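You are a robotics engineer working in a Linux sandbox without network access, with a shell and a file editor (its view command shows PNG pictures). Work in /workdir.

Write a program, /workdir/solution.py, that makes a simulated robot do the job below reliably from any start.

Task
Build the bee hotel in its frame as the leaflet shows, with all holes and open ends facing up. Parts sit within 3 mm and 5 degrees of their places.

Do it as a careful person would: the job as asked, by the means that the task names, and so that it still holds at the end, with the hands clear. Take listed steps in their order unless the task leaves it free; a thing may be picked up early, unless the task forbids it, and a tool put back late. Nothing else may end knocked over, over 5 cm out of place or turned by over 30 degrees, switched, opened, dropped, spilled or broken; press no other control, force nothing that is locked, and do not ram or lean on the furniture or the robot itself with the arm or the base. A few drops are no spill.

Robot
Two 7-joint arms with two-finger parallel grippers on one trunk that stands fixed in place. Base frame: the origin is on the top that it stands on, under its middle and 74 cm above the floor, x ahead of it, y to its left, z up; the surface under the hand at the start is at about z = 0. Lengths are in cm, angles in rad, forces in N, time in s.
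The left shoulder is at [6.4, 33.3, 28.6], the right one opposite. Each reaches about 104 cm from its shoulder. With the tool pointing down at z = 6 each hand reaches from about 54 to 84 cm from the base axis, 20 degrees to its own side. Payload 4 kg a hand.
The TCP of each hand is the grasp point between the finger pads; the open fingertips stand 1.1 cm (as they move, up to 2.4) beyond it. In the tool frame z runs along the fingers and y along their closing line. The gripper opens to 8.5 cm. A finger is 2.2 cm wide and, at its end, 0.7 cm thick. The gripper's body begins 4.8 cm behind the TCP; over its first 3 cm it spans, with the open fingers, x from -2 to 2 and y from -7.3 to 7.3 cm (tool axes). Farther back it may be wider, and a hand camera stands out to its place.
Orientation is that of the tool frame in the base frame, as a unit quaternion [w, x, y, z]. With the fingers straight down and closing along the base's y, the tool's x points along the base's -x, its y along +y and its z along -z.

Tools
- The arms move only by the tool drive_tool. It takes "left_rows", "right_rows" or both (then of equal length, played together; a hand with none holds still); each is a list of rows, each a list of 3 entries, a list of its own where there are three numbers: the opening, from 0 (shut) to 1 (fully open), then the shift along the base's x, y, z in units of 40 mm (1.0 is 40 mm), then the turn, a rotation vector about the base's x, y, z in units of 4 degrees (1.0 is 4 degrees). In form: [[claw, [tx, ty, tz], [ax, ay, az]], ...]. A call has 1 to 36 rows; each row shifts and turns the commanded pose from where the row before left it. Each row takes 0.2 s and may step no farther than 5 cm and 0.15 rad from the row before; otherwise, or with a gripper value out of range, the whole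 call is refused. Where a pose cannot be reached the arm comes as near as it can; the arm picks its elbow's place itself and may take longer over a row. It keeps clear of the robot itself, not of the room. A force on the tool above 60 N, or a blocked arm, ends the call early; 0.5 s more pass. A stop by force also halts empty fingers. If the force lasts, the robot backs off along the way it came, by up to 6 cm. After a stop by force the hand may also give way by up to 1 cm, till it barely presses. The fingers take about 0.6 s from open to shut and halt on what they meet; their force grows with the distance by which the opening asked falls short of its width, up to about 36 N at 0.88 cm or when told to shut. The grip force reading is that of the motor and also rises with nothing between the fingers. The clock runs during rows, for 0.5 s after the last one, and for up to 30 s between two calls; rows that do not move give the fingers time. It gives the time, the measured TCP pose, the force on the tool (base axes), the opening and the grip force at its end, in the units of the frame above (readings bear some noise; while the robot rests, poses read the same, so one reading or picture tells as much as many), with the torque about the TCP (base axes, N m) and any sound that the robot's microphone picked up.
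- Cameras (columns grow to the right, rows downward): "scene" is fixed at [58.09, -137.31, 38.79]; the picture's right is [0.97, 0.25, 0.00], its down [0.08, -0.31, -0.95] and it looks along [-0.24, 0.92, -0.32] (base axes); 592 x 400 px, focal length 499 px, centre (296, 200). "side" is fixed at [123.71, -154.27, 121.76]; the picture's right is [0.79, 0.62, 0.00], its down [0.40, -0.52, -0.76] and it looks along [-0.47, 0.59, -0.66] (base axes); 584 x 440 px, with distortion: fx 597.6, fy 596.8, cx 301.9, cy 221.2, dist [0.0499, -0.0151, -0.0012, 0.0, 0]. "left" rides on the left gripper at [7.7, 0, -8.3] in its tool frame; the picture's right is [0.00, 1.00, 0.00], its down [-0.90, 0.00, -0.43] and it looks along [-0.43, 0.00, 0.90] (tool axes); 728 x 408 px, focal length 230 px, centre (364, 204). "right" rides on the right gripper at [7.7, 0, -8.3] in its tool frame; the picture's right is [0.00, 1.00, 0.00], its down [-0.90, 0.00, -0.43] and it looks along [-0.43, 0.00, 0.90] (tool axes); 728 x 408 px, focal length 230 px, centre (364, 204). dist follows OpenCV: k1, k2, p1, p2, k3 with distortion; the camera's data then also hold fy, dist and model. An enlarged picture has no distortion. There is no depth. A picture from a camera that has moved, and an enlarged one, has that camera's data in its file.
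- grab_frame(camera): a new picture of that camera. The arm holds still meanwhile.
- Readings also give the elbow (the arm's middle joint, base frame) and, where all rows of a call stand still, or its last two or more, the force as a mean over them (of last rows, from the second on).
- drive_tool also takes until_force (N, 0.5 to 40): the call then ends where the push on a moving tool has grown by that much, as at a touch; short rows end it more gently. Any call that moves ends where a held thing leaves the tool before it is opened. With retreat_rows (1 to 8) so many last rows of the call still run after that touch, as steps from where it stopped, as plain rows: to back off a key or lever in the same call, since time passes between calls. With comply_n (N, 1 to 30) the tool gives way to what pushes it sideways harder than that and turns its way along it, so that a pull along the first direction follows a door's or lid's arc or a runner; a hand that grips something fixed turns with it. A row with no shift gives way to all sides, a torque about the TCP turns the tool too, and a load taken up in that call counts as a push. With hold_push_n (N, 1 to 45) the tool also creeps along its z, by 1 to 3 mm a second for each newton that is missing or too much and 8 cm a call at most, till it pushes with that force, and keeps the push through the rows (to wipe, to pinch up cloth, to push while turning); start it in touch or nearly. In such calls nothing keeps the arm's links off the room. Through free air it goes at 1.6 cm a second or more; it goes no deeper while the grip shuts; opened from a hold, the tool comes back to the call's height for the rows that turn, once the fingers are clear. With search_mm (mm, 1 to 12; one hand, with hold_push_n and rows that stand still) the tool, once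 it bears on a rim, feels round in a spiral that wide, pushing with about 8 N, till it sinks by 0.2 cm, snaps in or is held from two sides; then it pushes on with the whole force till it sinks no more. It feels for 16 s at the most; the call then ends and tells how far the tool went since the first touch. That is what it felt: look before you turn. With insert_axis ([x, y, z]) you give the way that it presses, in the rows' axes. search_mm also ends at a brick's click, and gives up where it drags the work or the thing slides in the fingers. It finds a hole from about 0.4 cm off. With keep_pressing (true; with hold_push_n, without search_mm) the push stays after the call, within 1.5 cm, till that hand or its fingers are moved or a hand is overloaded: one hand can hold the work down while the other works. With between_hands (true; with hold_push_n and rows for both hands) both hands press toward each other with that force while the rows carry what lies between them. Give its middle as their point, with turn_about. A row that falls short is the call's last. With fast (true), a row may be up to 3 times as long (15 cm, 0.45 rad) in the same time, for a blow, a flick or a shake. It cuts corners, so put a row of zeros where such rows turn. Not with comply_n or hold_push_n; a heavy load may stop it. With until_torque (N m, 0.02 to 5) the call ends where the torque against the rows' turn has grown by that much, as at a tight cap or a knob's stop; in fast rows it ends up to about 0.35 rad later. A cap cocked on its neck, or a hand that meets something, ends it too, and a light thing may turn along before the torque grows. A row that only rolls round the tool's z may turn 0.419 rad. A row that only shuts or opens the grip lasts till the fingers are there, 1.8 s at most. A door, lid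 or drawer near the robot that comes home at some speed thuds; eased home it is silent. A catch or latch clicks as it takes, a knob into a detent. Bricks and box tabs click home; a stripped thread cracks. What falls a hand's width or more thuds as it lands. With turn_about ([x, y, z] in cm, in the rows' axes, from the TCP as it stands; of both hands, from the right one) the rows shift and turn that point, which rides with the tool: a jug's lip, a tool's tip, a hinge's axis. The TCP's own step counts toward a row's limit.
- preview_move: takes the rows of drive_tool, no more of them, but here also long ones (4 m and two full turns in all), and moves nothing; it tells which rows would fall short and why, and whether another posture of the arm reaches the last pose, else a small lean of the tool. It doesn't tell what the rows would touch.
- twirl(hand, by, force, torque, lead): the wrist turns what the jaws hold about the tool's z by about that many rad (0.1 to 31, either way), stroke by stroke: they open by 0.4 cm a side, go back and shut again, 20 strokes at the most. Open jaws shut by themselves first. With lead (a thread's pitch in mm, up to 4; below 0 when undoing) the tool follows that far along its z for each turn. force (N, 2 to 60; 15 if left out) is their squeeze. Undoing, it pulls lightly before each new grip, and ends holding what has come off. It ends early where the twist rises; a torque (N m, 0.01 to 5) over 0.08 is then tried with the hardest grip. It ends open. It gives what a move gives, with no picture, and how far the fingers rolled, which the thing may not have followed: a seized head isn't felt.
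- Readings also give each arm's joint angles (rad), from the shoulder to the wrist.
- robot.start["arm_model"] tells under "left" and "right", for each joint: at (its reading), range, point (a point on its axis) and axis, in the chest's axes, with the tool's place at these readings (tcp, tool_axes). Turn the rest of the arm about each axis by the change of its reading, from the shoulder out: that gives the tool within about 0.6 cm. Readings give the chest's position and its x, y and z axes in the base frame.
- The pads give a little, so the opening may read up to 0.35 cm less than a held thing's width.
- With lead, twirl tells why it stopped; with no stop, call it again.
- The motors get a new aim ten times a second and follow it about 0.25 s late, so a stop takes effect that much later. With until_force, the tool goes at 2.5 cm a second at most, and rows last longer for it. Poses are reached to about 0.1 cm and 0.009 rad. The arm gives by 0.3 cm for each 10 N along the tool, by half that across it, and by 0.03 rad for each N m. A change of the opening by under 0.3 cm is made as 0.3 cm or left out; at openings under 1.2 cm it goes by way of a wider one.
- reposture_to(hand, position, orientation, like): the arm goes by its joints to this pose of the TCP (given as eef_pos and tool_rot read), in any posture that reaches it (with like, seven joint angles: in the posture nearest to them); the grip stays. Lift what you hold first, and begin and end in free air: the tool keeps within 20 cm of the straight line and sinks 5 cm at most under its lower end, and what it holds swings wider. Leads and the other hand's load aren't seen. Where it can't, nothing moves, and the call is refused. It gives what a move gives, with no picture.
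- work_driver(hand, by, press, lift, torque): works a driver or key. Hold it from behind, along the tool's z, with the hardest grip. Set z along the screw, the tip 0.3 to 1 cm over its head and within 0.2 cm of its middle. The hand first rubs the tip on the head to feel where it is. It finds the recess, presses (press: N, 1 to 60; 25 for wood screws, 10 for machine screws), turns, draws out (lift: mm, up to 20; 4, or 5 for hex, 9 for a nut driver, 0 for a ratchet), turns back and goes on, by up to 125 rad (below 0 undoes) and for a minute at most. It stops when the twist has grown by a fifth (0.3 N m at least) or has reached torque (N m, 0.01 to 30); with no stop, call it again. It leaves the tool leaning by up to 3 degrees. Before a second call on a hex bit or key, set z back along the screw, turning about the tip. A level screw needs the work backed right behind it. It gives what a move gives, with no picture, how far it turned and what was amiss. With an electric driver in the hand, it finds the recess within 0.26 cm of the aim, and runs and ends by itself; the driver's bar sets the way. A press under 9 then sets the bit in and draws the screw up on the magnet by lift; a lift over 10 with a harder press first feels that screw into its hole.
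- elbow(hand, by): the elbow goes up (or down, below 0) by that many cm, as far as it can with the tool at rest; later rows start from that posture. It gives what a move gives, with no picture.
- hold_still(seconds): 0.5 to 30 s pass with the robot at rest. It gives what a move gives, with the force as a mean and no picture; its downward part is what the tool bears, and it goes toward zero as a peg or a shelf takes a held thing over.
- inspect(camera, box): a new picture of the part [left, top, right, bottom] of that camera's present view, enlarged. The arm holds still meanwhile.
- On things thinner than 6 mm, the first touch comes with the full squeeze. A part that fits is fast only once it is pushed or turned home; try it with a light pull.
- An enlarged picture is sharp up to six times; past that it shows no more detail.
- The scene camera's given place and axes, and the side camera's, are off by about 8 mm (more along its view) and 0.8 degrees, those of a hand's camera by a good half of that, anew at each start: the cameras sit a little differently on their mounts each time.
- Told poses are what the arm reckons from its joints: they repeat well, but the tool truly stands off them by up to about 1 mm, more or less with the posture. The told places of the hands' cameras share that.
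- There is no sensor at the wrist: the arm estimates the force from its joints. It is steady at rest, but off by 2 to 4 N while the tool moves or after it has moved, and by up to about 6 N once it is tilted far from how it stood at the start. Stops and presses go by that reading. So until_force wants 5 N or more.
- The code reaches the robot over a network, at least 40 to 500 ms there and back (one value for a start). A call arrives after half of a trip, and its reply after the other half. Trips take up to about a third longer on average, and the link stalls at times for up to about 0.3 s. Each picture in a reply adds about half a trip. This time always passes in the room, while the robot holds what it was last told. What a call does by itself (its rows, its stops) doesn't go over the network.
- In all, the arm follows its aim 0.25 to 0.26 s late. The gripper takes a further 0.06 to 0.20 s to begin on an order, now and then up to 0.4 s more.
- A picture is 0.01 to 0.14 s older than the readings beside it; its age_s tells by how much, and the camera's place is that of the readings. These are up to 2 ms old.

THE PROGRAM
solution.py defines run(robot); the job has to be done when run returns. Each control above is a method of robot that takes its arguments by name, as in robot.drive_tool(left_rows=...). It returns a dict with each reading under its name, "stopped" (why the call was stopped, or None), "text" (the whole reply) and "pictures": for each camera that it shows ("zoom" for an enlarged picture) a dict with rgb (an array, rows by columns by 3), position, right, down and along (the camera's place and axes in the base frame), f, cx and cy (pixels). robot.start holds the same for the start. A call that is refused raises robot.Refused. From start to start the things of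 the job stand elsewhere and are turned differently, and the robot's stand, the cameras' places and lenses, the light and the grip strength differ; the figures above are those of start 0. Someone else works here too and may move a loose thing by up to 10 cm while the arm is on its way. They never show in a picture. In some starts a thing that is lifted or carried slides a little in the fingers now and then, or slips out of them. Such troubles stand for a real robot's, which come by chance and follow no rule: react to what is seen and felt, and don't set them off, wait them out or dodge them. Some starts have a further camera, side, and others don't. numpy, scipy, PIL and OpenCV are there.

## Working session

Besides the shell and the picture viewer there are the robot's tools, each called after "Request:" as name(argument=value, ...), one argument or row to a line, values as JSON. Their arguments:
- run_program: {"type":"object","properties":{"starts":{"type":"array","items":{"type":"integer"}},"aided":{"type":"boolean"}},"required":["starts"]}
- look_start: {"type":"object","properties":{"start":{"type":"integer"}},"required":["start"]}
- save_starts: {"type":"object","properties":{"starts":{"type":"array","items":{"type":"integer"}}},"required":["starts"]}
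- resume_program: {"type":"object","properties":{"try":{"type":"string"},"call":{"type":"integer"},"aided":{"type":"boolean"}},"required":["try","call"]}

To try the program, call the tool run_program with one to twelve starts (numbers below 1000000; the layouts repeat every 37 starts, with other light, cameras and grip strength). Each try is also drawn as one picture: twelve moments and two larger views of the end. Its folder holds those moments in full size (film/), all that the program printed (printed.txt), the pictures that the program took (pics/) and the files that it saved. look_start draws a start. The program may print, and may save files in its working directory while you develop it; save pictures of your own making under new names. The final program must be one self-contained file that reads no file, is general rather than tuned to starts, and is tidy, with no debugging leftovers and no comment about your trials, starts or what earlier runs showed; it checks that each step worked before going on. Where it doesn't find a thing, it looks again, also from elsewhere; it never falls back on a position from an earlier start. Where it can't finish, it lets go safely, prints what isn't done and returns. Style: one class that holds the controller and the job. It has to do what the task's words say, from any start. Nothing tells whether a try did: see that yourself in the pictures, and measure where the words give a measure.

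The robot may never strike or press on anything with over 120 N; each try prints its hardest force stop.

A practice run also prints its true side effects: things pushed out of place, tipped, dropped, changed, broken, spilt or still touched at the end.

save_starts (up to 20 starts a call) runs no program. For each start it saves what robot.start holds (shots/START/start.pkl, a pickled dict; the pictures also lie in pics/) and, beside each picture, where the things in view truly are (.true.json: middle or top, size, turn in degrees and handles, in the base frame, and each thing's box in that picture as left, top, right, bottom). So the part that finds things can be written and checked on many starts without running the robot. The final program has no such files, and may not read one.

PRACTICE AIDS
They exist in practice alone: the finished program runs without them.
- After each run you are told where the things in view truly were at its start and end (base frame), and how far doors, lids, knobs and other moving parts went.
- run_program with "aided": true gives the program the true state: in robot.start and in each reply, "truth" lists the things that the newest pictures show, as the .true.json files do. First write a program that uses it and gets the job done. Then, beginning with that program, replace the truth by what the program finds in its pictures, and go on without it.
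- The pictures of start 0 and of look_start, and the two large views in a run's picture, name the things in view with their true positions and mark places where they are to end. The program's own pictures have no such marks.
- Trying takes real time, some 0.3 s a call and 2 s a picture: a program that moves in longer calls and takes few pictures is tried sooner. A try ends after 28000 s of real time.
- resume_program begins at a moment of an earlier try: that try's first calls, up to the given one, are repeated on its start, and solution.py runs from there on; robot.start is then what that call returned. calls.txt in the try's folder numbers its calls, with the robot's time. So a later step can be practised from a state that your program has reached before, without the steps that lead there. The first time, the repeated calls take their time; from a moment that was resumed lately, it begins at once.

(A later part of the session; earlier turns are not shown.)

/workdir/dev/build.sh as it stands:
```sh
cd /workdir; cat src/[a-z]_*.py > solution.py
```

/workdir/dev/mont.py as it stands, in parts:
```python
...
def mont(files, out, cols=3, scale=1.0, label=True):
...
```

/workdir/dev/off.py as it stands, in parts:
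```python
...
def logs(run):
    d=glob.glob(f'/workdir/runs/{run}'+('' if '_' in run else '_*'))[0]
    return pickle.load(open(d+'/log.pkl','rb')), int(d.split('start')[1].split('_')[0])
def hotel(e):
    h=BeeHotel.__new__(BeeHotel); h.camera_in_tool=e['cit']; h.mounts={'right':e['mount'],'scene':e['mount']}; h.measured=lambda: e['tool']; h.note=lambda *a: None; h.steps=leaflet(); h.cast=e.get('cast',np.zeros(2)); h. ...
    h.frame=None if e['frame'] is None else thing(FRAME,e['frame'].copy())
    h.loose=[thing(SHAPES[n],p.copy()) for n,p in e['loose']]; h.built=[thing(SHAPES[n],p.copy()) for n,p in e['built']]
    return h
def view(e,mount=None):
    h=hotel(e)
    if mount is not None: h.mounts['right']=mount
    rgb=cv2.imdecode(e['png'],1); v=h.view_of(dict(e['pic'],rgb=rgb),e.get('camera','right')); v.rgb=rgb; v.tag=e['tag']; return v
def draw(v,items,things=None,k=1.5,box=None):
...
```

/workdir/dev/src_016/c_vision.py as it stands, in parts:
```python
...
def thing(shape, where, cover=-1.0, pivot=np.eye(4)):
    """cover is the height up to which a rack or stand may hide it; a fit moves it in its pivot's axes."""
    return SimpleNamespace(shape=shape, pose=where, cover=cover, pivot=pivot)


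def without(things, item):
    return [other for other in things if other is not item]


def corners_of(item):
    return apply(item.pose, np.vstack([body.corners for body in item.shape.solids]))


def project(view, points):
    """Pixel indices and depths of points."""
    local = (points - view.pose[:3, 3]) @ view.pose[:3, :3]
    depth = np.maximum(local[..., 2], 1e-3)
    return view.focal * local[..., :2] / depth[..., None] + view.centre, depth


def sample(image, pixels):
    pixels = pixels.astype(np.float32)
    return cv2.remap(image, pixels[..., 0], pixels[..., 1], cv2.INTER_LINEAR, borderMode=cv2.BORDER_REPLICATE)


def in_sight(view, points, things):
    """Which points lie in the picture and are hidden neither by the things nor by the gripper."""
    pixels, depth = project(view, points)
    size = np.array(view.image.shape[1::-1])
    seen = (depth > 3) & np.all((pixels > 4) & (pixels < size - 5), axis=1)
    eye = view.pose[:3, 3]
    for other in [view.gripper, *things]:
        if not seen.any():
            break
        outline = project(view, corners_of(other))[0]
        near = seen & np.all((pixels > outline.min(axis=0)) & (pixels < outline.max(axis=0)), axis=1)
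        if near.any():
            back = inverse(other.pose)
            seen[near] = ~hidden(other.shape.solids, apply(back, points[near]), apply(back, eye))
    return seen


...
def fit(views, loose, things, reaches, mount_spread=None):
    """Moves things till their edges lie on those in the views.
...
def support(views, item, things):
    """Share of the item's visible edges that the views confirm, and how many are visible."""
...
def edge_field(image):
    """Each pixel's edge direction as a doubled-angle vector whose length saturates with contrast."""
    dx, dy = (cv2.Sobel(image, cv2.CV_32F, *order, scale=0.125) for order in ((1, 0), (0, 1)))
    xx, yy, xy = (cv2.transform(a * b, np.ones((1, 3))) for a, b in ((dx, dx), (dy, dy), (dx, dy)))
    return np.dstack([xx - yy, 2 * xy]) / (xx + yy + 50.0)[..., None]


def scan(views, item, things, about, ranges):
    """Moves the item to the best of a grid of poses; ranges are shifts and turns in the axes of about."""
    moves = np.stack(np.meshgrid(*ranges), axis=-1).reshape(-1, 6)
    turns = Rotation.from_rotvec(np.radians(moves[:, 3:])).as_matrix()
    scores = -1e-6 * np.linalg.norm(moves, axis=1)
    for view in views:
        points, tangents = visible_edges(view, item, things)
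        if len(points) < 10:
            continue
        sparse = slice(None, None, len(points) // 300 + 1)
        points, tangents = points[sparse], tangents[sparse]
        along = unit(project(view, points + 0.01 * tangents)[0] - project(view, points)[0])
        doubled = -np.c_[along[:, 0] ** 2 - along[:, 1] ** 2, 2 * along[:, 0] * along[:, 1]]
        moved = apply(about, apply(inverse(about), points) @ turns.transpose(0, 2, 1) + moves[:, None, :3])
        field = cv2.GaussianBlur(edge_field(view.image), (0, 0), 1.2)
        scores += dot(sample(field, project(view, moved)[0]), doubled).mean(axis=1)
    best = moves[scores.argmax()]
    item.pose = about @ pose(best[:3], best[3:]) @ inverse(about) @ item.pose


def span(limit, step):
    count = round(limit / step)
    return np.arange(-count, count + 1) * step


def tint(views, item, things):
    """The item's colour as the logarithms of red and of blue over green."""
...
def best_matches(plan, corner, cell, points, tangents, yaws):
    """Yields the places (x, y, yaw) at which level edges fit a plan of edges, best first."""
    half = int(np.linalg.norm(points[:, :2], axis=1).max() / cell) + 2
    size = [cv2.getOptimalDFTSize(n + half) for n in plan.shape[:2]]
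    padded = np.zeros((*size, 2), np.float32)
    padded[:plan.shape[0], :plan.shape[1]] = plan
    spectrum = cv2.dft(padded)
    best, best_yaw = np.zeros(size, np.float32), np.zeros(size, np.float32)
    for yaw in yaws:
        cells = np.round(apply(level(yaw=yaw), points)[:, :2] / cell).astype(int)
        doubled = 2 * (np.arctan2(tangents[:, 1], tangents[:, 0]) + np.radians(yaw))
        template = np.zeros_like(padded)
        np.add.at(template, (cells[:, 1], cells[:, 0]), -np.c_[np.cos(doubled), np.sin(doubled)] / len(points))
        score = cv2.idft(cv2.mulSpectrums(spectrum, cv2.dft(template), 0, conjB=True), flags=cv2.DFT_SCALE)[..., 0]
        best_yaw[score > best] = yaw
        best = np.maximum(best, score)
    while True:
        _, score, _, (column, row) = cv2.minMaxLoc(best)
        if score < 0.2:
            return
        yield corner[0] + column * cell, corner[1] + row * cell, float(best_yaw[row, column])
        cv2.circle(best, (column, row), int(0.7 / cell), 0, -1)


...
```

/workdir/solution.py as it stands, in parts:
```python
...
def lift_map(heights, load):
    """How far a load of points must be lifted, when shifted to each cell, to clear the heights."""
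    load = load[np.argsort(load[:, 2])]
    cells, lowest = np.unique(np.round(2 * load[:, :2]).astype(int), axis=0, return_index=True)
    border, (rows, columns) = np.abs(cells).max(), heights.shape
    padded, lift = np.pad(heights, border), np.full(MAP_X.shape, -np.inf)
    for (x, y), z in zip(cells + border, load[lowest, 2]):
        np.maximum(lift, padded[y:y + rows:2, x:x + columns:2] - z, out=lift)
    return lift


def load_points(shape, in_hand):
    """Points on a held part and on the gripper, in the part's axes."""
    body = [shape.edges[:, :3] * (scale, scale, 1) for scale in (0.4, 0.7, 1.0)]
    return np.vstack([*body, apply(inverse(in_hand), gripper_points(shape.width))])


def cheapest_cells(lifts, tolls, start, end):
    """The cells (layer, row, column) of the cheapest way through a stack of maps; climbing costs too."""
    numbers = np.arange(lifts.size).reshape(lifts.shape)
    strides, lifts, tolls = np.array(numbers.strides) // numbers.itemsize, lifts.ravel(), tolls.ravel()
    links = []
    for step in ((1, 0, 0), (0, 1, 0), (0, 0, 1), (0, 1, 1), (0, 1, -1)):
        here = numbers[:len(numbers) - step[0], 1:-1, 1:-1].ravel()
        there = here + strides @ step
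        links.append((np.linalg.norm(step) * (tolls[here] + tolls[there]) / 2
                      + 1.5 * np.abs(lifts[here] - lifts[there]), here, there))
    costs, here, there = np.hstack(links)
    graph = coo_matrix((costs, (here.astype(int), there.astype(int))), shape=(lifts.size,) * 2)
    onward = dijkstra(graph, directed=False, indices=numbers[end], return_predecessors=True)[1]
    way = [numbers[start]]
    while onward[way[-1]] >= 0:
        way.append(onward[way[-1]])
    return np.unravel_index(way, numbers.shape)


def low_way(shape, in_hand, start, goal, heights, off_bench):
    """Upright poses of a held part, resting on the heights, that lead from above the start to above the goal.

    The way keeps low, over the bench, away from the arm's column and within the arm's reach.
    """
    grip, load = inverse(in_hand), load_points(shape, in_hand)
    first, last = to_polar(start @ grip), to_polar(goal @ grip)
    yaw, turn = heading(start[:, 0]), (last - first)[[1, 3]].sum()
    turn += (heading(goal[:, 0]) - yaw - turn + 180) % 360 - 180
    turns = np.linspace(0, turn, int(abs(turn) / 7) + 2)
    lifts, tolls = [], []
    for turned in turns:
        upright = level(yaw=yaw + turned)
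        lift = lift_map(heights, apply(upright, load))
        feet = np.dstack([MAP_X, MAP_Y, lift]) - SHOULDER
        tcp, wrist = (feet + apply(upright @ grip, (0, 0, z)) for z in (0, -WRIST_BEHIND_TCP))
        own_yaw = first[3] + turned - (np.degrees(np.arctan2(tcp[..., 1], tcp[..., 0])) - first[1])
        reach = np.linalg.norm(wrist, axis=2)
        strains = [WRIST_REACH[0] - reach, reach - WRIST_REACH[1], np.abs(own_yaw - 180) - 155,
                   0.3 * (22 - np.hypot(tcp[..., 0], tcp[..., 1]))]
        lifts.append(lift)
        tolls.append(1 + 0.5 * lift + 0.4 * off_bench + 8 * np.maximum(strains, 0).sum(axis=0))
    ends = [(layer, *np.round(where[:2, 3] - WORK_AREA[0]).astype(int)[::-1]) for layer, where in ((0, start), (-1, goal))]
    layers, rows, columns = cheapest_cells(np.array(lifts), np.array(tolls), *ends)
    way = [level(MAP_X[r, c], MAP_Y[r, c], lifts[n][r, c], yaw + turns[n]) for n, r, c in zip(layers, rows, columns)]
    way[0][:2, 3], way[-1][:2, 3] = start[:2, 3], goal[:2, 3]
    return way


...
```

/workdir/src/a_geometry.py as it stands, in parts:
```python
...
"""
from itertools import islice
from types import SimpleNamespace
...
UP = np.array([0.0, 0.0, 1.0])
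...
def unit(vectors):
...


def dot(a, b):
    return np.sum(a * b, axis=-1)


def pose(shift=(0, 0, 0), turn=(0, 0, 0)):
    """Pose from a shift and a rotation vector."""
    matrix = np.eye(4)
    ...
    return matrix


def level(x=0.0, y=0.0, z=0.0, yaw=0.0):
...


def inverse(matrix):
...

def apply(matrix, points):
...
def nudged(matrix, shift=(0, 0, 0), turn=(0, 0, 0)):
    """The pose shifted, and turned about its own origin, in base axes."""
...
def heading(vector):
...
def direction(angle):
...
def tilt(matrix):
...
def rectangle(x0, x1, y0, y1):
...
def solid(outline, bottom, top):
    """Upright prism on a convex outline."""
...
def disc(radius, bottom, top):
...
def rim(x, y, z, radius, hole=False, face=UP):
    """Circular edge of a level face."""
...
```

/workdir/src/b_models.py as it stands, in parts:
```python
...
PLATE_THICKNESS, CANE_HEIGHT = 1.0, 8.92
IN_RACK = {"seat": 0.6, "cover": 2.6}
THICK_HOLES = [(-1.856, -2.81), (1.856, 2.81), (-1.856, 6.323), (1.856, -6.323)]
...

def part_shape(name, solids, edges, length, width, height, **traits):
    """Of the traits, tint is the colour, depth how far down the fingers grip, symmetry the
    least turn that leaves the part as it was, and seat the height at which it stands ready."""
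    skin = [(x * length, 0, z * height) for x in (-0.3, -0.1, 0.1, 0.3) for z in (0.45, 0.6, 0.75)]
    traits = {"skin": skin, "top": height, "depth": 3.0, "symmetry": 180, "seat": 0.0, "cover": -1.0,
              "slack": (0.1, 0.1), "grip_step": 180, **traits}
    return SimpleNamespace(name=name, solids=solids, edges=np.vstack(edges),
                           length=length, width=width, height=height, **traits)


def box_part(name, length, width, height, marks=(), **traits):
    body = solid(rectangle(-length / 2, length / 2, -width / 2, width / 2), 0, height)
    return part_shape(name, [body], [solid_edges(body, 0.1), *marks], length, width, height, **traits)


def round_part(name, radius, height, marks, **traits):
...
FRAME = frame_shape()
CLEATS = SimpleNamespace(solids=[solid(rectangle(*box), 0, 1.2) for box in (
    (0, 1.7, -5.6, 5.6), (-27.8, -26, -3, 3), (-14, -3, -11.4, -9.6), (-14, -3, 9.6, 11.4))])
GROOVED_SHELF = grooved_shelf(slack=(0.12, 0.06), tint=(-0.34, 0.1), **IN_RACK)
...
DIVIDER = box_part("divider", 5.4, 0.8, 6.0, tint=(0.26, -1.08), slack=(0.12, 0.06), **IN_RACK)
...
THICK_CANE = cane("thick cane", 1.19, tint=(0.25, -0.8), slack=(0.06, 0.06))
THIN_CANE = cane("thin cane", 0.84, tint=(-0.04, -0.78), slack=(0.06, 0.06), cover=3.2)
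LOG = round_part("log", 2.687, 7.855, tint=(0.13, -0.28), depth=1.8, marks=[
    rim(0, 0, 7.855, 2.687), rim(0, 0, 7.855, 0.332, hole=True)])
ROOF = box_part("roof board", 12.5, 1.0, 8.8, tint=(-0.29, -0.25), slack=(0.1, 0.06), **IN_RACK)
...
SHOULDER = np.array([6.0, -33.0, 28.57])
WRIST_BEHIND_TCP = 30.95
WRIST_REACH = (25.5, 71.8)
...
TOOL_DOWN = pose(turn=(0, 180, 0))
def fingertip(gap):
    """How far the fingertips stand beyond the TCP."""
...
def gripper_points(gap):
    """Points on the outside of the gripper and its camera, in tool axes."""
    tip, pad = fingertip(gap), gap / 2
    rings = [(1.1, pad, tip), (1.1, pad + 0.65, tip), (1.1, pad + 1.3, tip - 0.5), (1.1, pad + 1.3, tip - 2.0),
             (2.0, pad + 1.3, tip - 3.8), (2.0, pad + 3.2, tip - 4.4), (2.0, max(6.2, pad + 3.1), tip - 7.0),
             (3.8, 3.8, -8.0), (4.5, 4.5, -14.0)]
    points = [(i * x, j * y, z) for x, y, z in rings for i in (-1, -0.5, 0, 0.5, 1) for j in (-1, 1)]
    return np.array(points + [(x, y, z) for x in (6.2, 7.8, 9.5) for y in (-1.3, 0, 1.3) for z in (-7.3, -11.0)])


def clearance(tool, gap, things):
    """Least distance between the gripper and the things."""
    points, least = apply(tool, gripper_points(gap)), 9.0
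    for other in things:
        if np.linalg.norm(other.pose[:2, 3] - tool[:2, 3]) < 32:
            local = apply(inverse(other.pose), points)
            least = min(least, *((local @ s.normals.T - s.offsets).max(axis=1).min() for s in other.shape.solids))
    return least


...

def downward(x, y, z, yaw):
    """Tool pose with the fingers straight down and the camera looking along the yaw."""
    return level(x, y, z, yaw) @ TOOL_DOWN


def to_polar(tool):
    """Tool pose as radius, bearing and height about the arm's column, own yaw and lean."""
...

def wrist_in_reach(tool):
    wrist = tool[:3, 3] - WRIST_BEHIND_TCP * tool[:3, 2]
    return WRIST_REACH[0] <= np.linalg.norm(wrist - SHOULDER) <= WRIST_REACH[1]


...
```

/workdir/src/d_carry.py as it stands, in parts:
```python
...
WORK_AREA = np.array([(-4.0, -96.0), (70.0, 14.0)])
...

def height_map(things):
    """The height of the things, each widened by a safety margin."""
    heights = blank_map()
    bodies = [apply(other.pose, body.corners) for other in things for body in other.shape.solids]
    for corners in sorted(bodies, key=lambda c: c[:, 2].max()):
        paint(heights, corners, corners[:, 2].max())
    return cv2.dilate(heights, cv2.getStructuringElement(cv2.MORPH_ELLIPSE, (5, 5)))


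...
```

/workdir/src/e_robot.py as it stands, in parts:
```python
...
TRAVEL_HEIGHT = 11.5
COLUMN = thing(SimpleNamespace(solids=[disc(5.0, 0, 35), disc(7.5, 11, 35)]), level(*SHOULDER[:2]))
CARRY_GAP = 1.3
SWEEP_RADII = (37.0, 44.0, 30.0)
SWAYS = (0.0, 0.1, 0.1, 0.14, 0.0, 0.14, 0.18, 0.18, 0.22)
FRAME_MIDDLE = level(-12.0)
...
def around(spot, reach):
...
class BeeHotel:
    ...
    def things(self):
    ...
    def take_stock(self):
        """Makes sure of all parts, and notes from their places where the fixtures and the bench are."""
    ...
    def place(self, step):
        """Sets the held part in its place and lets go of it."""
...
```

View /workdir/dev/m1.png

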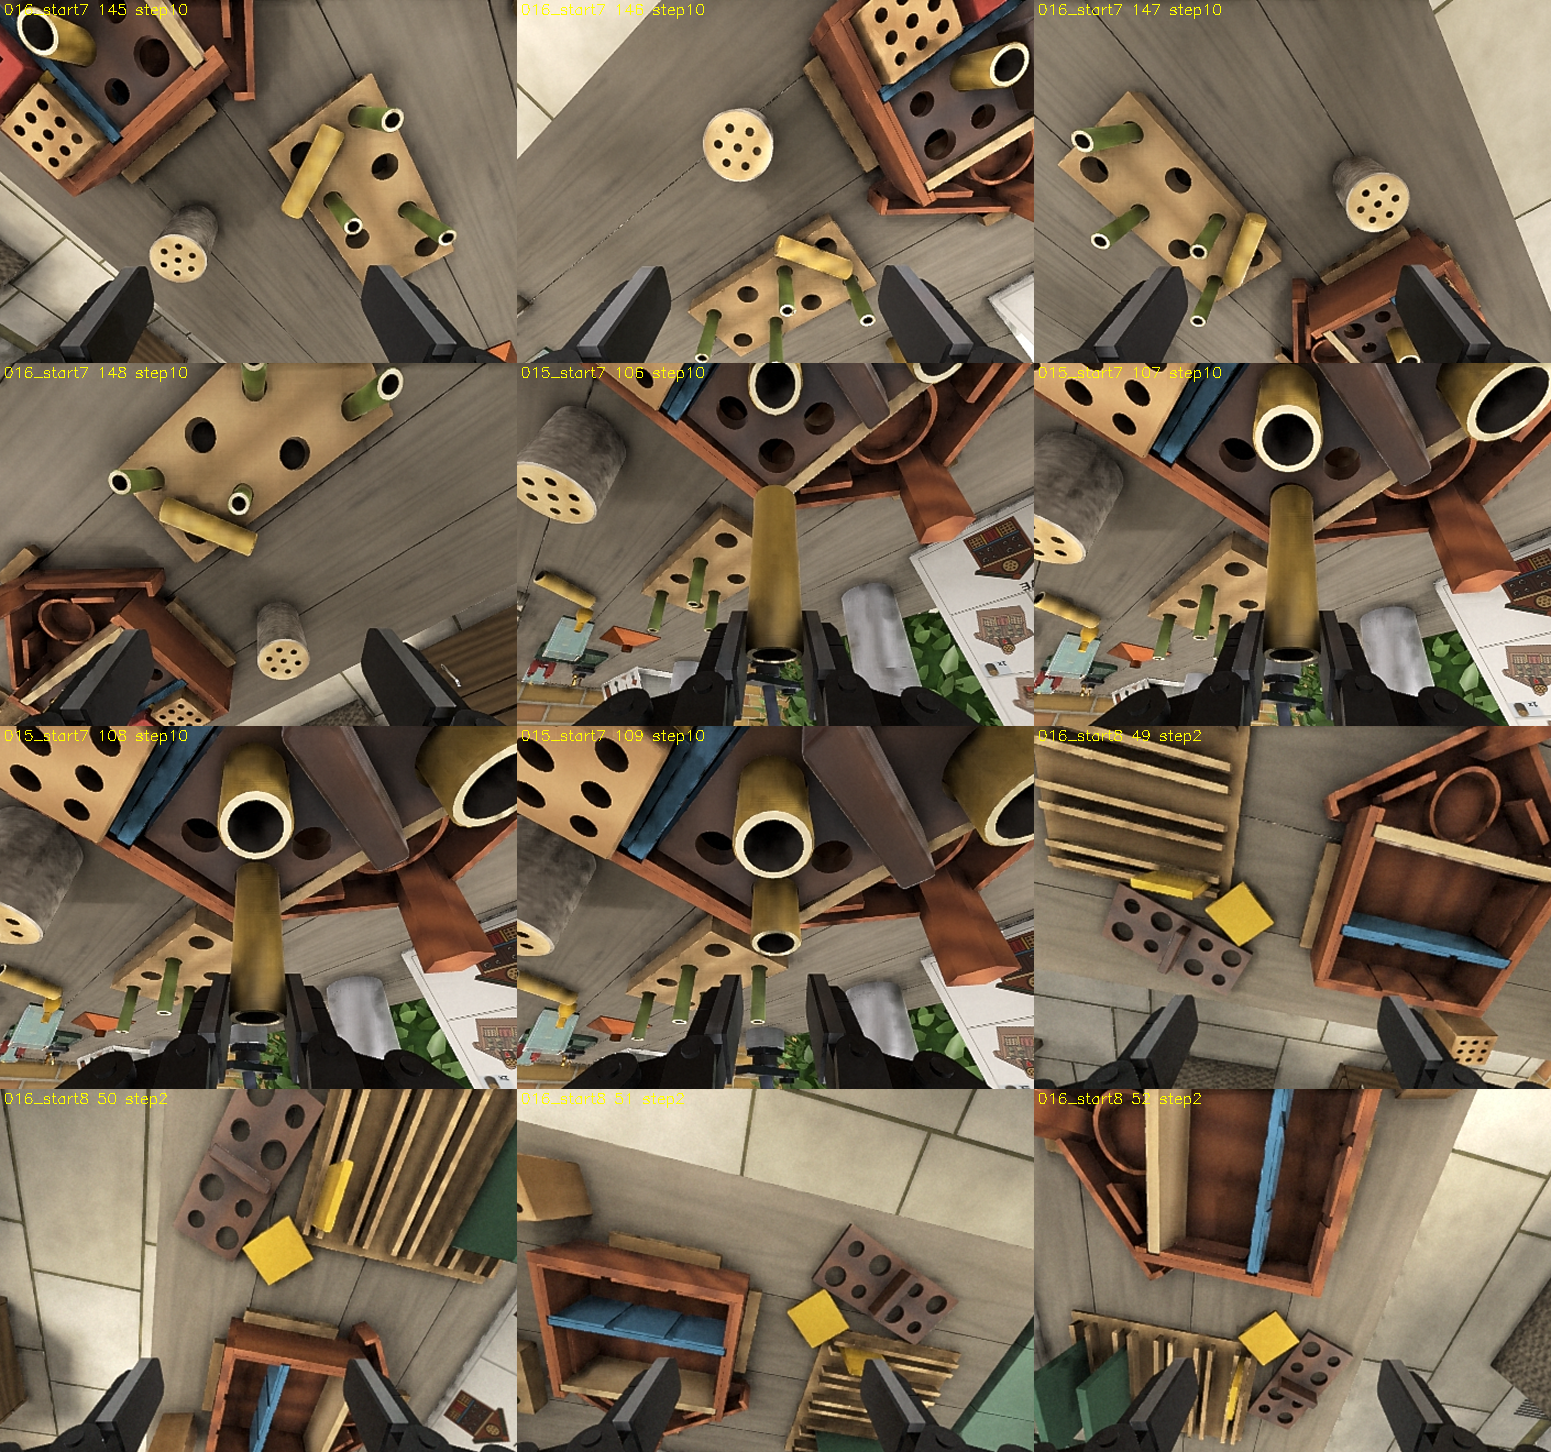

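```bash
cd /workdir; python3 - <<'EOF'
def rep(a,b):
    global s
    assert s.count(a)==1,(s.count(a),a)
    s=s.replace(a,b)
p='/workdir/src/c_vision.py'; s=open(p).read()
rep('''def without(things, item):''','''COLUMN = thing(SimpleNamespace(solids=[disc(5.0, 0, 35), disc(7.5, 11, 35)]), level(*SHOULDER[:2]))


def without(things, item):''')
rep('''hidden neither by the things nor by the gripper."""''','''hidden neither by the things nor by the robot."""''')
rep("for other in [view.gripper, *things]:","for other in [view.gripper, COLUMN, *things]:")
open(p,'w').write(s)
p='/workdir/src/e_robot.py'; s=open(p).read()
rep('''COLUMN = thing(SimpleNamespace(solids=[disc(5.0, 0, 35), disc(7.5, 11, 35)]), level(*SHOULDER[:2]))
''','')
open(p,'w').write(s)
p='/workdir/src/b_models.py'; s=open(p).read()
rep("rim(0, 0, 7.855, 2.687), rim","rim(0, 0, 7.855, 2.6), rim")
open(p,'w').write(s)
p='/workdir/src/d_carry.py'; s=open(p).read()
rep('''def height_map(things):
    """The height of the things, each widened by a safety margin."""''','''def height_map(things, margin=1.0):
    """The height of the things, each widened by the margin."""''')
rep("cv2.MORPH_ELLIPSE, (5, 5))","cv2.MORPH_ELLIPSE, (1 + 2 * round(2 * margin),) * 2)")
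s+='''

# ---------------------------------------------------------------- fallen parts

def height_at(heights, points):
    return sample(heights, 2 * (points[..., :2] - WORK_AREA[0]))


def likeness(view, shape):
    """How near each pixel's colour is to the shape's."""
    red, green, blue = np.log(view.image + 1).transpose(2, 0, 1)
    return np.exp(-((red - green - shape.tint[0]) ** 2 + (blue - green - shape.tint[1]) ** 2) / 0.25 ** 2)


def agreement(shape, turns, middles, view, colours, field):
    """For many poses of a shape about its middle, how well a view's colours and edges agree with it."""
    centre = UP * shape.top / 2

    def placed(points):
        return (points - centre) @ turns.transpose(0, 2, 1) + middles[:, None]

    colour = sample(colours, project(view, placed(shape.core))[0]).mean(axis=1)
    if field is None:
        return colour
    edges = shape.edges[::len(shape.edges) // 70 * 2 + 1]
    tangents, first, second, rounding = edges[:, 3:6], edges[:, 6:9], edges[:, 9:12], edges[:, 12:]
    to_eye = (view.pose[:3, 3] - middles)[:, None] @ turns + centre - edges[:, :3]
    faceless = ~first.any(axis=1)
    seen = faceless | (dot(to_eye, first) > 0) | (dot(to_eye, second) > 0)
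    points = edges[:, :3] + rounding * unit(first + second + faceless[:, None] * np.cross(tangents, to_eye))
    pixels = project(view, placed(points))[0]
    along = unit(project(view, placed(points + 0.01 * tangents))[0] - pixels)
    return colour + np.sum(seen * dot(sample(field, pixels), doubled(along)), axis=1) / seen.sum(axis=1)


def likely_poses(views, shape, area, heights, count=20000):
    """Poses, lying in any way in the area, at which the views may show a part; found by a swarm that closes in on them."""
    random, centre = np.random.default_rng(0), UP * shape.top / 2
    corners = shape.solids[0].corners - centre
    quarters = Rotation.from_euler("xyz", 90 * random.integers(0, 4, (count, 3)), degrees=True)
    askew = random.normal(0, 0.5, (count, 3)) * random.integers(0, 2, (count, 1))
    turns = Rotation.from_rotvec(UP * random.uniform(0, 2 * np.pi, (count, 1))) * Rotation.from_rotvec(askew) * quarters
    middles = np.c_[random.uniform(*area, (count, 2)), np.zeros(count)]
    rests = height_at(heights, middles[None])[0] * np.clip(random.uniform(-0.5, 1.5, count), 0, 1)
    middles[:, 2] = rests - (turns.as_matrix()[:, 2] @ corners.T).min(axis=1)
    colours, fields = [likeness(view, shape) for view in views], [edge_field(view.image) for view in views]

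    def scores(turns, middles, blur):
        matrices = turns.as_matrix()
        middles[:, 2] = np.maximum(middles[:, 2], -(matrices[:, 2] @ corners.T).min(axis=1))
        core = (shape.core - centre) @ matrices.transpose(0, 2, 1) + middles[:, None]
        buried = (core[..., 2] < height_at(heights, core) - 0.3).mean(axis=1)
        layers = [(cv2.GaussianBlur(c, (0, 0), blur), cv2.GaussianBlur(f, (0, 0), blur) if blur < 3 else None)
                  for c, f in zip(colours, fields)]
        return np.mean([agreement(shape, matrices, middles, view, *layer) for view, layer in zip(views, layers)], axis=0) - 0.7 * buried

    for stride, blur, kept in ((1.5, 4, 600), (1.0, 3, 300), (0.6, 2.5, 100), (0.3, 1.8, 40), (0.15, 1.2, 20)):
        best = np.argsort(-scores(turns, middles, blur))[:kept]
        turns, middles = turns[best], middles[best]
        for _ in range(6):
            parents = np.tile(np.arange(kept), 1800 // kept)
            steps = random.normal(0, stride, (len(parents), 6)) * random.uniform(0, 1, (len(parents), 1))
            steps[:kept] = 0
            turns, middles = Rotation.from_rotvec(0.25 * steps[:, 3:]) * turns[parents], middles[parents] + steps[:, :3]
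            best = scores(turns, middles, blur).reshape(-1, kept).argmax(axis=0) * kept + np.arange(kept)
            turns, middles = turns[best], middles[best]
    order = np.argsort(-scores(turns, middles, blur))
    return [pose(middles[i], np.degrees(turns[i].as_rotvec())) @ pose(-centre) for i in order]
'''
open(p,'w').write(s)
p='/workdir/src/c_vision.py'; s=open(p).read()
rep('''def scan(views,''','''def doubled(along):
    """What the edge field holds on an edge that runs in that direction."""
    x, y = along[..., 0], along[..., 1]
    return np.stack([y * y - x * x, -2 * x * y], axis=-1)


def scan(views,''')
rep('''        doubled = -np.c_[along[:, 0] ** 2 - along[:, 1] ** 2, 2 * along[:, 0] * along[:, 1]]
''','')
rep("project(view, moved)[0]), doubled).mean","project(view, moved)[0]), doubled(along)).mean")
rep('''        doubled = 2 * (np.arctan2(tangents[:, 1], tangents[:, 0]) + np.radians(yaw))
''','')
rep("-np.c_[np.cos(doubled), np.sin(doubled)] / len(points))","doubled(apply(level(yaw=yaw), tangents)) / len(points))")
open(p,'w').write(s)
p='/workdir/src/b_models.py'; s=open(p).read()
rep('''    traits = {"skin": skin,''','''    corners = np.vstack([body.corners for body in solids[:1]])
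    low, high = corners.min(axis=0), corners.max(axis=0)
    core = np.stack(np.meshgrid(*(np.linspace(a + 0.6, b - 0.6, 1 + int((b - a) / 1.6)) if b - a > 2.5 else (a + b) / 2 for a, b in zip(low, high))), axis=-1).reshape(-1, 3)
    traits = {"core": core, "skin": skin,''')
open(p,'w').write(s)
EOF
sed -i 's/corners = np.vstack(\[body.corners for body in solids\[:1\]\])/corners = solids[0].corners/' src/b_models.py
sh dev/build.sh; cd dev; cat > t16.py <<'EOF'
from off import *
def prep(run,idx):
    L,s=logs(run); first=[e for e in L if e['tag']=='step0'][0]; h0=hotel(first)
    for p in h0.loose: p.cover=p.shape.cover
    h0.search=lambda s:None; h0.take_stock()
    h=hotel(L[idx[-1]]); h.fixtures=h0.fixtures; h.off_bench=h0.off_bench
    return h,[view(L[i]) for i in idx]
if __name__=='__main__':
  ims=[]
  for run,idx,sh,spot in (('016_start7',range(145,149),THICK_CANE,(42,-28)),('016_start8',range(49,53),DIVIDER,(50,-62)),('016_start7',range(149,157),THICK_CANE,None)):
    h,V=prep(run,idx); H=height_map(h.things()+h.fixtures,0); t=time.time()
    P=likely_poses(V,sh,around(np.array(spot),16) if spot else WORK_AREA,H); print(run,'%.1fs'%(time.time()-t))
    for T in P[:20:3]:
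        it=thing(sh,T,pivot=level(z=sh.top/2)); a=(T@it.pivot)[:3,3]; fit(V,[(it,[0.5]*3+[5,5,5*(sh.symmetry>0)])],h.things(),(0.3,0.2,0.12)); print('  ',a.round(1),(it.pose@it.pivot)[:3,3].round(2),it.pose[:3,2].round(2),'%.2f %d'%support(V,it,h.things()),tint(V,it,h.things()))
    it=thing(sh,P[0]); ims+=[draw(v,[it],None,1.1,(130,0,600,330)) for v in V[:3]]
  mont(ims,'m1.png',3)
EOF
python3 t16.py
```

```text
016_start7 1.6s
   [ 35.4 -27.9   3.7] [ 35.41 -27.94   3.71] [ 0.86  0.51 -0.  ] 0.92 326 [ 0.197 -0.649]
   [ 35.4 -27.9   3.7] [ 35.41 -27.94   3.71] [ 0.86  0.51 -0.  ] 0.92 327 [ 0.19  -0.629]
   [ 35.4 -27.9   3.7] [ 35.41 -27.94   3.71] [ 0.86  0.51 -0.  ] 0.92 328 [ 0.193 -0.629]
   [ 35.4 -27.9   3.6] [ 35.41 -27.94   3.71] [ 0.86  0.52 -0.  ] 0.94 326 [ 0.191 -0.653]
   [ 35.4 -27.9   3.6] [ 35.41 -27.94   3.71] [ 0.86  0.52 -0.  ] 0.93 325 [ 0.183 -0.634]
   [ 35.4 -27.9   3.6] [ 35.41 -27.94   3.71] [ 0.86  0.51 -0.  ] 0.93 327 [ 0.19  -0.651]
   [ 35.4 -27.9   3.6] [ 35.41 -27.94   3.71] [ 0.86  0.51 -0.  ] 0.93 327 [ 0.194 -0.627]
016_start8 1.5s
   [ 49.4 -67.7   1.1] [ 49.49 -67.8    0.82] [-0.68 -0.73  0.12] 0.81 432 [ 0.199 -1.105]
   [ 49.5 -67.7   1.5] [ 49.49 -67.8    0.82] [ 0.67  0.73 -0.13] 0.81 432 [ 0.196 -1.113]
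   [ 49.4 -67.6   1.5] [ 49.49 -67.8    0.83] [ 0.67  0.73 -0.14] 0.81 432 [ 0.196 -1.113]
   [ 49.7 -67.8   2.1] [ 49.61 -67.84   1.61] [ 0.67  0.74 -0.11] 0.54 432 [ 0.2   -1.095]
   [ 49.7 -67.5   1.6] [ 49.72 -67.39   1.79] [ 0.75 -0.67  0.  ] 0.45 390 [ 0.198 -1.097]
   [ 49.7 -67.5   1.7] [ 49.69 -67.37   1.81] [ 0.74 -0.66 -0.08] 0.50 367 [ 0.199 -1.099]
   [ 49.5 -67.8   1.3] [ 49.59 -67.8    1.33] [-0.62  0.7  -0.34] 0.39 392 [ 0.202 -1.107]
016_start7 3.1s
   [ 13.3 -29.3   4.9] [ 13.27 -29.25   4.7 ] [-0.12  0.08  0.99] 0.53 603 [ 0.198 -0.641]
   [ 13.3 -29.3   5.1] [ 13.11 -29.18   4.87] [-0.04  0.05  1.  ] 0.49 591 [ 0.219 -0.61 ]
   [ 13.3 -29.3   5.8] [ 13.27 -29.21   5.84] [-0.05  0.02  1.  ] 0.33 616 [ 0.229 -0.595]
   [ 35.5 -28.    3.7] [ 35.45 -27.94   3.7 ] [ 0.86  0.51 -0.  ] 0.93 318 [ 0.203 -0.659]
   [ 13.7 -28.8   5.6] [ 13.76 -28.77   5.6 ] [ 0.03  0.01 -1.  ] 0.34 505 [ 0.2   -0.569]
   [ 35.5 -28.    3.7] [ 35.45 -27.94   3.7 ] [ 0.86  0.51 -0.  ] 0.93 317 [ 0.203 -0.653]
   [ 35.5 -27.9   3.5] [ 35.45 -27.94   3.7 ] [ 0.86  0.51 -0.01] 0.93 320 [ 0.202 -0.636]
```

```bash
cd /workdir; cat > src/d_carry.py <<'EOF'


# ---------------------------------------------------------------- maps of the bench
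# Maps cover the work area: heights in cells of half a cm, all others in cells of one cm.

WORK_AREA = np.array([(-4.0, -96.0), (70.0, 14.0)])
MAP_X, MAP_Y = np.meshgrid(*(np.arange(low, high) for low, high in WORK_AREA.T))


def around(spot, reach):
    return spot[:2] - reach, spot[:2] + reach


def holder_of(parts):
    """A box round parts that stands for the rack or stand that holds them."""
    points = np.vstack([corners_of(part)[:, :2] for part in parts]).astype(np.float32)
    middle, size, yaw = cv2.minAreaRect(points)
    outline = cv2.boxPoints((middle, (size[0] + 4.4, size[1] + 4.4), yaw))
    return obstacle([solid(outline, 0, parts[0].shape.holder)], np.eye(4))


def height_map(things, margin):
    """The height of the things, each widened by the margin."""
    heights = np.zeros(2 * np.array(MAP_X.shape), np.float32)
    bodies = [apply(other.pose, body.corners) for other in things for body in other.shape.solids]
    for corners in sorted(bodies, key=lambda c: c[:, 2].max()):
        cells = np.round(2 * (corners[:, :2] - WORK_AREA[0])).astype(np.int32)
        cv2.fillConvexPoly(heights, cv2.convexHull(cells), corners[:, 2].max())
    return cv2.dilate(heights, cv2.getStructuringElement(cv2.MORPH_ELLIPSE, (1 + 2 * round(2 * margin),) * 2))


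def height_at(heights, points):
    return sample(heights, 2 * (points[..., :2] - WORK_AREA[0]))


def off_bench_map(things):
    """How far each cell lies outside the area that the things span, which is surely on the bench."""
    points = np.vstack([corners_of(item)[:, :2] for item in things]) - WORK_AREA[0]
    outside = cv2.fillConvexPoly(np.ones(MAP_X.shape, np.uint8), cv2.convexHull(np.round(points).astype(np.int32)), 0)
    return cv2.distanceTransform(outside, cv2.DIST_L2, 3)


def lift_map(heights, load):
    """How far a load of points must be lifted, when shifted to each cell, to clear the heights."""
    load = load[np.argsort(load[:, 2])]
    cells, lowest = np.unique(np.round(2 * load[:, :2]).astype(int), axis=0, return_index=True)
    border, (rows, columns) = np.abs(cells).max(), heights.shape
    padded, lift = np.pad(heights, border), np.full(MAP_X.shape, -np.inf)
    for (x, y), z in zip(cells + border, load[lowest, 2]):
        np.maximum(lift, padded[y:y + rows:2, x:x + columns:2] - z, out=lift)
    return lift


def strain_map(tool, lift):
    """The arm's strain when the tool is shifted to each cell and lifted; the column's near side counts too."""
    shifts = np.dstack([MAP_X, MAP_Y, lift])
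    radius = np.linalg.norm((shifts + tool[:3, 3] - SHOULDER)[..., :2], axis=2)
    return strain(tool, shifts) + 0.3 * np.maximum(22 - radius, 0)


def load_points(shape, grip):
    """Points on a held part and on the gripper, in the part's axes."""
    body = [shape.edges[:, :3] * (scale, scale, 1) for scale in (0.4, 0.7, 1.0)]
    return np.vstack([*body, apply(grip, gripper_points(gap_for(shape, grip)))])


def cheapest_cells(lifts, tolls, start, end):
    """The cells (layer, row, column) of the cheapest way through a stack of maps; climbing costs too."""
    numbers = np.arange(lifts.size).reshape(lifts.shape)
    strides, lifts, tolls = np.array(numbers.strides) // numbers.itemsize, lifts.ravel(), tolls.ravel()
    links = []
    for step in ((1, 0, 0), (0, 1, 0), (0, 0, 1), (0, 1, 1), (0, 1, -1)):
        here = numbers[:len(numbers) - step[0], 1:-1, 1:-1].ravel()
        there = here + strides @ step
        links.append((np.linalg.norm(step) * (tolls[here] + tolls[there]) / 2
                      + 1.5 * np.abs(lifts[here] - lifts[there]), here, there))
    costs, here, there = np.hstack(links)
    graph = coo_matrix((costs, (here.astype(int), there.astype(int))), shape=(lifts.size,) * 2)
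    onward = dijkstra(graph, directed=False, indices=numbers[end], return_predecessors=True)[1]
    way = [numbers[start]]
    while onward[way[-1]] >= 0:
        way.append(onward[way[-1]])
    return np.unravel_index(way, numbers.shape)


def low_way(shape, grip, start, goal, heights, off_bench):
    """Upright poses of a held part, resting on the heights, that lead from above the start to above the goal.

    The way keeps low, over the bench and within the arm's reach.
    """
    load, yaw = load_points(shape, grip), heading(start[:, 0])
    turn = (to_polar(goal @ grip) - to_polar(start @ grip))[[1, 3]].sum()
    turn += (heading(goal[:, 0]) - yaw - turn + 180) % 360 - 180
    yaws = np.linspace(yaw, yaw + turn, int(abs(turn) / 7) + 2)
    lifts = np.array([lift_map(heights, apply(level(yaw=angle), load)) for angle in yaws])
    strains = np.array([strain_map(level(yaw=angle) @ grip, lift) for angle, lift in zip(yaws, lifts)])
    cells = [np.round(where[:2, 3] - WORK_AREA[0]).astype(int)[::-1] for where in (start, goal)]
    cells = np.clip(cells, 1, np.array(MAP_X.shape) - 2)
    way = cheapest_cells(lifts, 1 + 0.5 * lifts + 0.4 * off_bench + 8 * strains, (0, *cells[0]), (-1, *cells[1]))
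    way = [level(MAP_X[r, c], MAP_Y[r, c], lifts[n, r, c], yaws[n]) for n, r, c in zip(*way)]
    way[0][:2, 3], way[-1][:2, 3] = start[:2, 3], goal[:2, 3]
    return way


# ---------------------------------------------------------------- fallen parts

def likeness(view, shape, known):
    """How near each pixel's colour is to the shape's; zero on the known parts of that shape."""
    red, green, blue = np.log(view.image + 1).transpose(2, 0, 1)
    near = np.exp(-((red - green - shape.tint[0]) ** 2 + (blue - green - shape.tint[1]) ** 2) / 0.25 ** 2)
    for part in known:
        pixels, depth = project(view, corners_of(part))
        if part.shape is shape and depth.min() > 3:
            cv2.fillConvexPoly(near, cv2.convexHull(np.round(pixels).astype(np.int32)), 0.0)
    return near


def agreement(shape, turns, middles, view, colours, field):
    """For many poses of a shape about its middle, how well a view's colours and edge field agree with it."""
    def pixels_of(points):
        return project(view, (points - shape.middle) @ turns.transpose(0, 2, 1) + middles[:, None])[0]

    colour = sample(colours, pixels_of(shape.core)).mean(axis=1)
    if field is None:
        return colour
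    edges = shape.edges[::len(shape.edges) // 140 * 2 + 1]
    tangents, first, second, rounding = edges[:, 3:6], edges[:, 6:9], edges[:, 9:12], edges[:, 12:]
    to_eye = (view.pose[:3, 3] - middles)[:, None] @ turns + shape.middle - edges[:, :3]
    faceless = ~first.any(axis=1)
    seen = faceless | (dot(to_eye, first) > 0) | (dot(to_eye, second) > 0)
    points = edges[:, :3] + rounding * unit(first + second + faceless[:, None] * np.cross(tangents, to_eye))
    pixels = pixels_of(points)
    along = unit(pixels_of(points + 0.01 * tangents) - pixels)
    return colour + np.sum(seen * dot(sample(field, pixels), doubled(along)), axis=1) / (seen.sum(axis=1) + 1)


def scattered(shape, area, heights, random, count=24000):
    """Turns and middles of parts strewn over the area, half of them askew, on the bench or on the heights."""
    quarters = Rotation.from_euler("xyz", 90 * random.integers(0, 4, (count, 3)), degrees=True)
    askew = Rotation.from_rotvec(random.normal(0, 0.5, (count, 3)) * random.integers(0, 2, (count, 1)))
    turns = Rotation.from_rotvec(UP * random.uniform(0, 2 * np.pi, (count, 1))) * askew * quarters
    places = random.uniform(*area, (count, 2))
    rests = height_at(heights, places[None])[0] * np.clip(random.uniform(-0.5, 1.5, count), 0, 1)
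    return turns, np.c_[places, rests + half_height(shape, turns.as_matrix())]


def half_height(shape, turns):
    """How far the turned shape reaches down from its middle."""
    return -(turns[..., 2, :] @ (shape.solids[0].corners - shape.middle).T).min(axis=-1)


def likely_poses(views, shape, area, heights, known, random):
    """Poses at which the views may show a part that lies in any way in the area; a swarm closes in on them."""
    images = [(likeness(view, shape, known), edge_field(view.image)) for view in views]

    def scores(turns, middles):
        matrices = turns.as_matrix()
        middles[:, 2] = np.maximum(middles[:, 2], half_height(shape, matrices))
        core = (shape.core - shape.middle) @ matrices.transpose(0, 2, 1) + middles[:, None]
        buried = np.mean(core[..., 2] < height_at(heights, core) - 0.3, axis=1)
        return np.mean([agreement(shape, matrices, middles, *layer) for layer in layers], axis=0) - 0.7 * buried

    turns, middles = scattered(shape, area, heights, random)
    for stride, blur, kept in ((1.5, 4, 600), (1.0, 2.8, 300), (0.7, 2.3, 120), (0.4, 1.7, 40), (0.2, 1.2, 12)):
        layers = [(view, cv2.GaussianBlur(colours, (0, 0), blur),
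                   cv2.GaussianBlur(field, (0, 0), blur) if blur < 3 else None)
                  for view, (colours, field) in zip(views, images)]
        best = np.argsort(-scores(turns, middles))[:kept]
        for _ in range(8):
            parents = np.tile(best, 1200 // kept)
            steps = random.normal(0, stride, (len(parents), 6)) * random.uniform(0, 1, (len(parents), 1))
            steps[:kept] = 0
            turns = Rotation.from_rotvec(0.25 * steps[:, 3:]) * turns[parents]
            middles = middles[parents] + steps[:, :3]
            best = scores(turns, middles).reshape(-1, kept).argmax(axis=0) * kept + np.arange(kept)
        turns, middles = turns[best], middles[best]
    return [pose(middle, np.degrees(turn)) @ pose(-shape.middle) for turn, middle in zip(turns.as_rotvec(), middles)]


def twins(shape, where):
    """The poses in which a part fills about the same room as at this one."""
    turns = [(0, 0, 0), (180, 0, 0), (0, 180, 0), (0, 0, 180)]
    turns += [(0, 90, 0), (0, -90, 0)] * (shape is DIVIDER) + [(0, 0, 90)] * (shape.grip_step == 90)
    return [where @ pose(shape.middle, turn) @ pose(-shape.middle) for turn in turns]


def openness(views, part, things):
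    """Near 1 where the views show a dark hole in the middle of a round part's top, near -1 where they show none."""
    top, votes = apply(part.pose, [UP * part.shape.top]), [0.0]
    for view in views:
        facing = dot(unit(view.pose[:3, 3] - top[0]), part.pose[:3, 2])
        if part.shape.symmetry == 0 and facing > 0.2 and in_sight(view, top, things)[0]:
            light = sample(view.image, project(view, np.vstack([top, apply(part.pose, part.shape.core)]))[0][None])[0]
            votes.append(facing * np.clip(3 - 6 * light[0].sum() / np.median(light[1:].sum(axis=1) + 1), -1, 1))
    return np.clip(3 * sum(votes), -1, 1)


def bite(shape, grip):
    """The area, in square cm, over which a pad bears on the part; on a round one, along a narrow band."""
    x, z = np.meshgrid(span(1.0, 0.1), fingertip(gap_for(shape, grip)) - np.arange(0.1, 3.0, 0.1))
    pad = apply(grip, np.c_[x.ravel(), np.zeros(x.size), z.ravel()])
    half = np.array([shape.length, shape.width]) / 2 if shape.symmetry else 0.15
    return 0.01 * np.sum(np.all(np.abs(pad[:, :2]) < half, axis=1) & (np.abs(2 * pad[:, 2] - shape.height) < shape.height))


def grips_from_all_sides(part):
    """Yields (cost, grip) for tool poses, in a part's axes, that come at it from above however it lies.

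    Those cost least in which the part can then be stood upright.
    """
    shape = part.shape
    for turn, lean in product(range(0, 360, min(shape.grip_step, 90)), range(-140, 141, 10)):
        axes = level(yaw=turn) @ pose(turn=(0, -lean, 0)) @ TOOL_DOWN
        slant, gap = tilt(part.pose @ axes @ TOOL_DOWN), gap_for(shape, axes)
        if slant > 52 or gap > 7.0:
            continue
        for share, depth in product((0.25, 0.5, 0.75), np.arange(-2.1, 1.6, 0.15)):
            grip = level(z=share * shape.height) @ axes @ level(z=depth - fingertip(gap))
            area, stands = bite(shape, grip), abs(lean) < 58 and apply(grip, gripper_points(gap))[:, 2].min() > 0.3
            if area > 0.2 and apply(inverse(grip), shape.solids[0].corners)[:, 2].min() > -4.3:
                askew = abs((part.pose @ axes)[2, 1])
                yield 1 / min(area, 1.5) + 0.03 * (slant + abs(lean)) + 5 * askew + 6 * (not stands), grip


def free_spot(shape, grip, heights, tolls):
    """The best pose in which to set a held part down on the bench: upright, or else lying handy for standing it up."""
    across = level(yaw=90 - heading(grip[:, 1]))
    best = (np.inf, None)
    for tip, yaw in product((0, 90, -90), range(0, 360, 15)):
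        rest = level(yaw=yaw) @ pose(turn=(0, tip, 0)) @ across @ pose(-shape.middle)
        rest = nudged(rest, UP * half_height(shape, rest[:3, :3]))
        tools = [rest @ grip]
        if tip:
            tools.append(level(z=3.0, yaw=heading(rest[:, 2])) @ pose(turn=(0, 45, 0)) @ TOOL_DOWN)
        slant = tilt(tools[0] @ TOOL_DOWN)
        if slant < 62:
            lift = lift_map(heights, np.vstack([apply(rest, load_points(shape, inverse(rest) @ t)) for t in tools]))
            costs = tolls + 15 * (lift + bool(tip)) + 8 * sum(strain_map(tool, lift) for tool in tools)
            costs = costs + ((to_polar(tools[0])[[1, 3]].sum() - MAP_BEARING) % 360 / 180 - 1) ** 2
            cell = np.unravel_index(costs.argmin(), costs.shape)
            if costs[cell] < best[0]:
                best = costs[cell], nudged(rest, (MAP_X[cell], MAP_Y[cell], lift[cell]))
    return best[1]
EOF
python3 - <<'EOF'
def rep(a,b):
    global s
    assert s.count(a)==1,(s.count(a),a)
    s=s.replace(a,b)
p='/workdir/src/d_carry.py'; s=open(p).read()
rep('''            costs = costs + ((to_polar(tools[0])[[1, 3]].sum() - MAP_BEARING) % 360 / 180 - 1) ** 2
''','')
open(p,'w').write(s)
p='/workdir/src/a_geometry.py'; s=open(p).read()
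rep("from itertools import islice","from itertools import islice, product")
open(p,'w').write(s)
p='/workdir/src/b_models.py'; s=open(p).read()
rep('IN_RACK = {"seat": 0.6, "cover": 2.6}','IN_RACK = {"seat": 0.6, "holder": 2.6}')
a=s.index('def part_shape'); b=s.index('def box_part')
s=s[:a]+'''def part_shape(name, solids, edges, length, width, height, **traits):
    """Of the traits, tint is the colour, depth how far down the fingers grip, symmetry the least turn
    that leaves the part as it was, seat the height at which it stands ready, holder the height of the
    rack or stand round it, and slack its play along x and y in its place."""
    low, high = solids[0].corners.min(axis=0), solids[0].corners.max(axis=0)
    core = product(*(np.linspace(a + 0.6, b - 0.6, 1 + int((b - a) / 1.6)) if b - a > 2.5 else [(a + b) / 2]
                     for a, b in zip(low, high)))
    skin = [(x * length, 0, z * height) for x in (-0.3, -0.1, 0.1, 0.3) for z in (0.45, 0.6, 0.75)]
    traits = {"skin": skin, "top": height, "depth": 3.0, "symmetry": 180, "seat": 0.0, "holder": 0.0,
              "slack": (0.1, 0.1), "grip_step": 180, **traits}
    return SimpleNamespace(name=name, solids=solids, edges=np.vstack(edges), core=np.array(list(core)),
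                           middle=UP * traits["top"] / 2, length=length, width=width, height=height, **traits)


'''+s[b:]
rep("slack=(0.06, 0.06), cover=3.2)","slack=(0.06, 0.06), holder=2.55)")
rep('''CLEATS = SimpleNamespace(solids=[solid(rectangle(*box), 0, 1.2) for box in (
    (0, 1.7, -5.6, 5.6), (-27.8, -26, -3, 3), (-14, -3, -11.4, -9.6), (-14, -3, 9.6, 11.4))])''','''CLEATS = [solid(rectangle(*box), 0, 1.2) for box in (
    (0, 1.7, -5.6, 5.6), (-27.8, -26, -3, 3), (-14, -3, -11.4, -9.6), (-14, -3, 9.6, 11.4))]''')
rep("(3.8, 3.8, -8.0), (4.5, 4.5, -14.0)]","(3.8, 3.8, -8.0), (4.5, 4.5, -14.0), (4.5, 4.5, -20.0)]")
rep('''    points, least = apply(tool, gripper_points(gap)), 9.0
''','''    points = apply(tool, gripper_points(gap))
    least = points[:, 2].min()
''')
rep('"""Least distance between the gripper and the things."""','"""Least distance of the gripper from the bench and the things."""')
rep('''def downward(x''','''def gap_for(shape, grip):
    """A part's size along the closing line of a tool pose given in its axes."""
    return np.linalg.norm(unit(grip[:2, 1]) * (shape.length, shape.width))


def downward(x''')
rep('''def wrist_in_reach(tool):''','''def strain(tool, shifts=0.0):
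    """By how much the shifted tool pose is beyond the arm's ease: in reach, in roll, in a backward
    lean, and with a low wrist out at the side, where things beside the work area may stand."""
    tcp = tool[:3, 3] - SHOULDER + shifts
    wrist = tcp - WRIST_BEHIND_TCP * tool[:3, 2]
    bearing, wrist_bearing = (np.degrees(np.arctan2(point[..., 1], point[..., 0])) for point in (tcp, wrist))
    own_yaw = (to_polar(tool)[[1, 3]].sum() - bearing) % 360
    reach, backward = np.linalg.norm(wrist, axis=-1), -dot(unit(wrist * (1, 1, 0)), tool[:3, 2])
    excesses = [WRIST_REACH[0] - reach, reach - WRIST_REACH[1], np.abs(own_yaw - 180) - 155, 50 * (backward - 0.74),
                np.minimum(np.abs(wrist_bearing) - 60, 5 - wrist[..., 2])]
    return np.maximum(excesses, 0).sum(axis=0)


def wrist_in_reach(tool):''')
open(p,'w').write(s)
p='/workdir/src/c_vision.py'; s=open(p).read()
rep('''COLUMN = thing(SimpleNamespace(solids=[disc(5.0, 0, 35), disc(7.5, 11, 35)]), level(*SHOULDER[:2]))
''','''def obstacle(solids, where):
    return thing(SimpleNamespace(solids=solids), where)


COLUMN = obstacle([disc(5.0, 0, 35), disc(7.5, 11, 35)], level(*SHOULDER[:2]))
''')
rep('''def project(view''','''def middle_of(part):
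    return apply(part.pose, part.shape.middle)


def project(view''')
open(p,'w').write(s)
EOF
```

```text
(no output)
```

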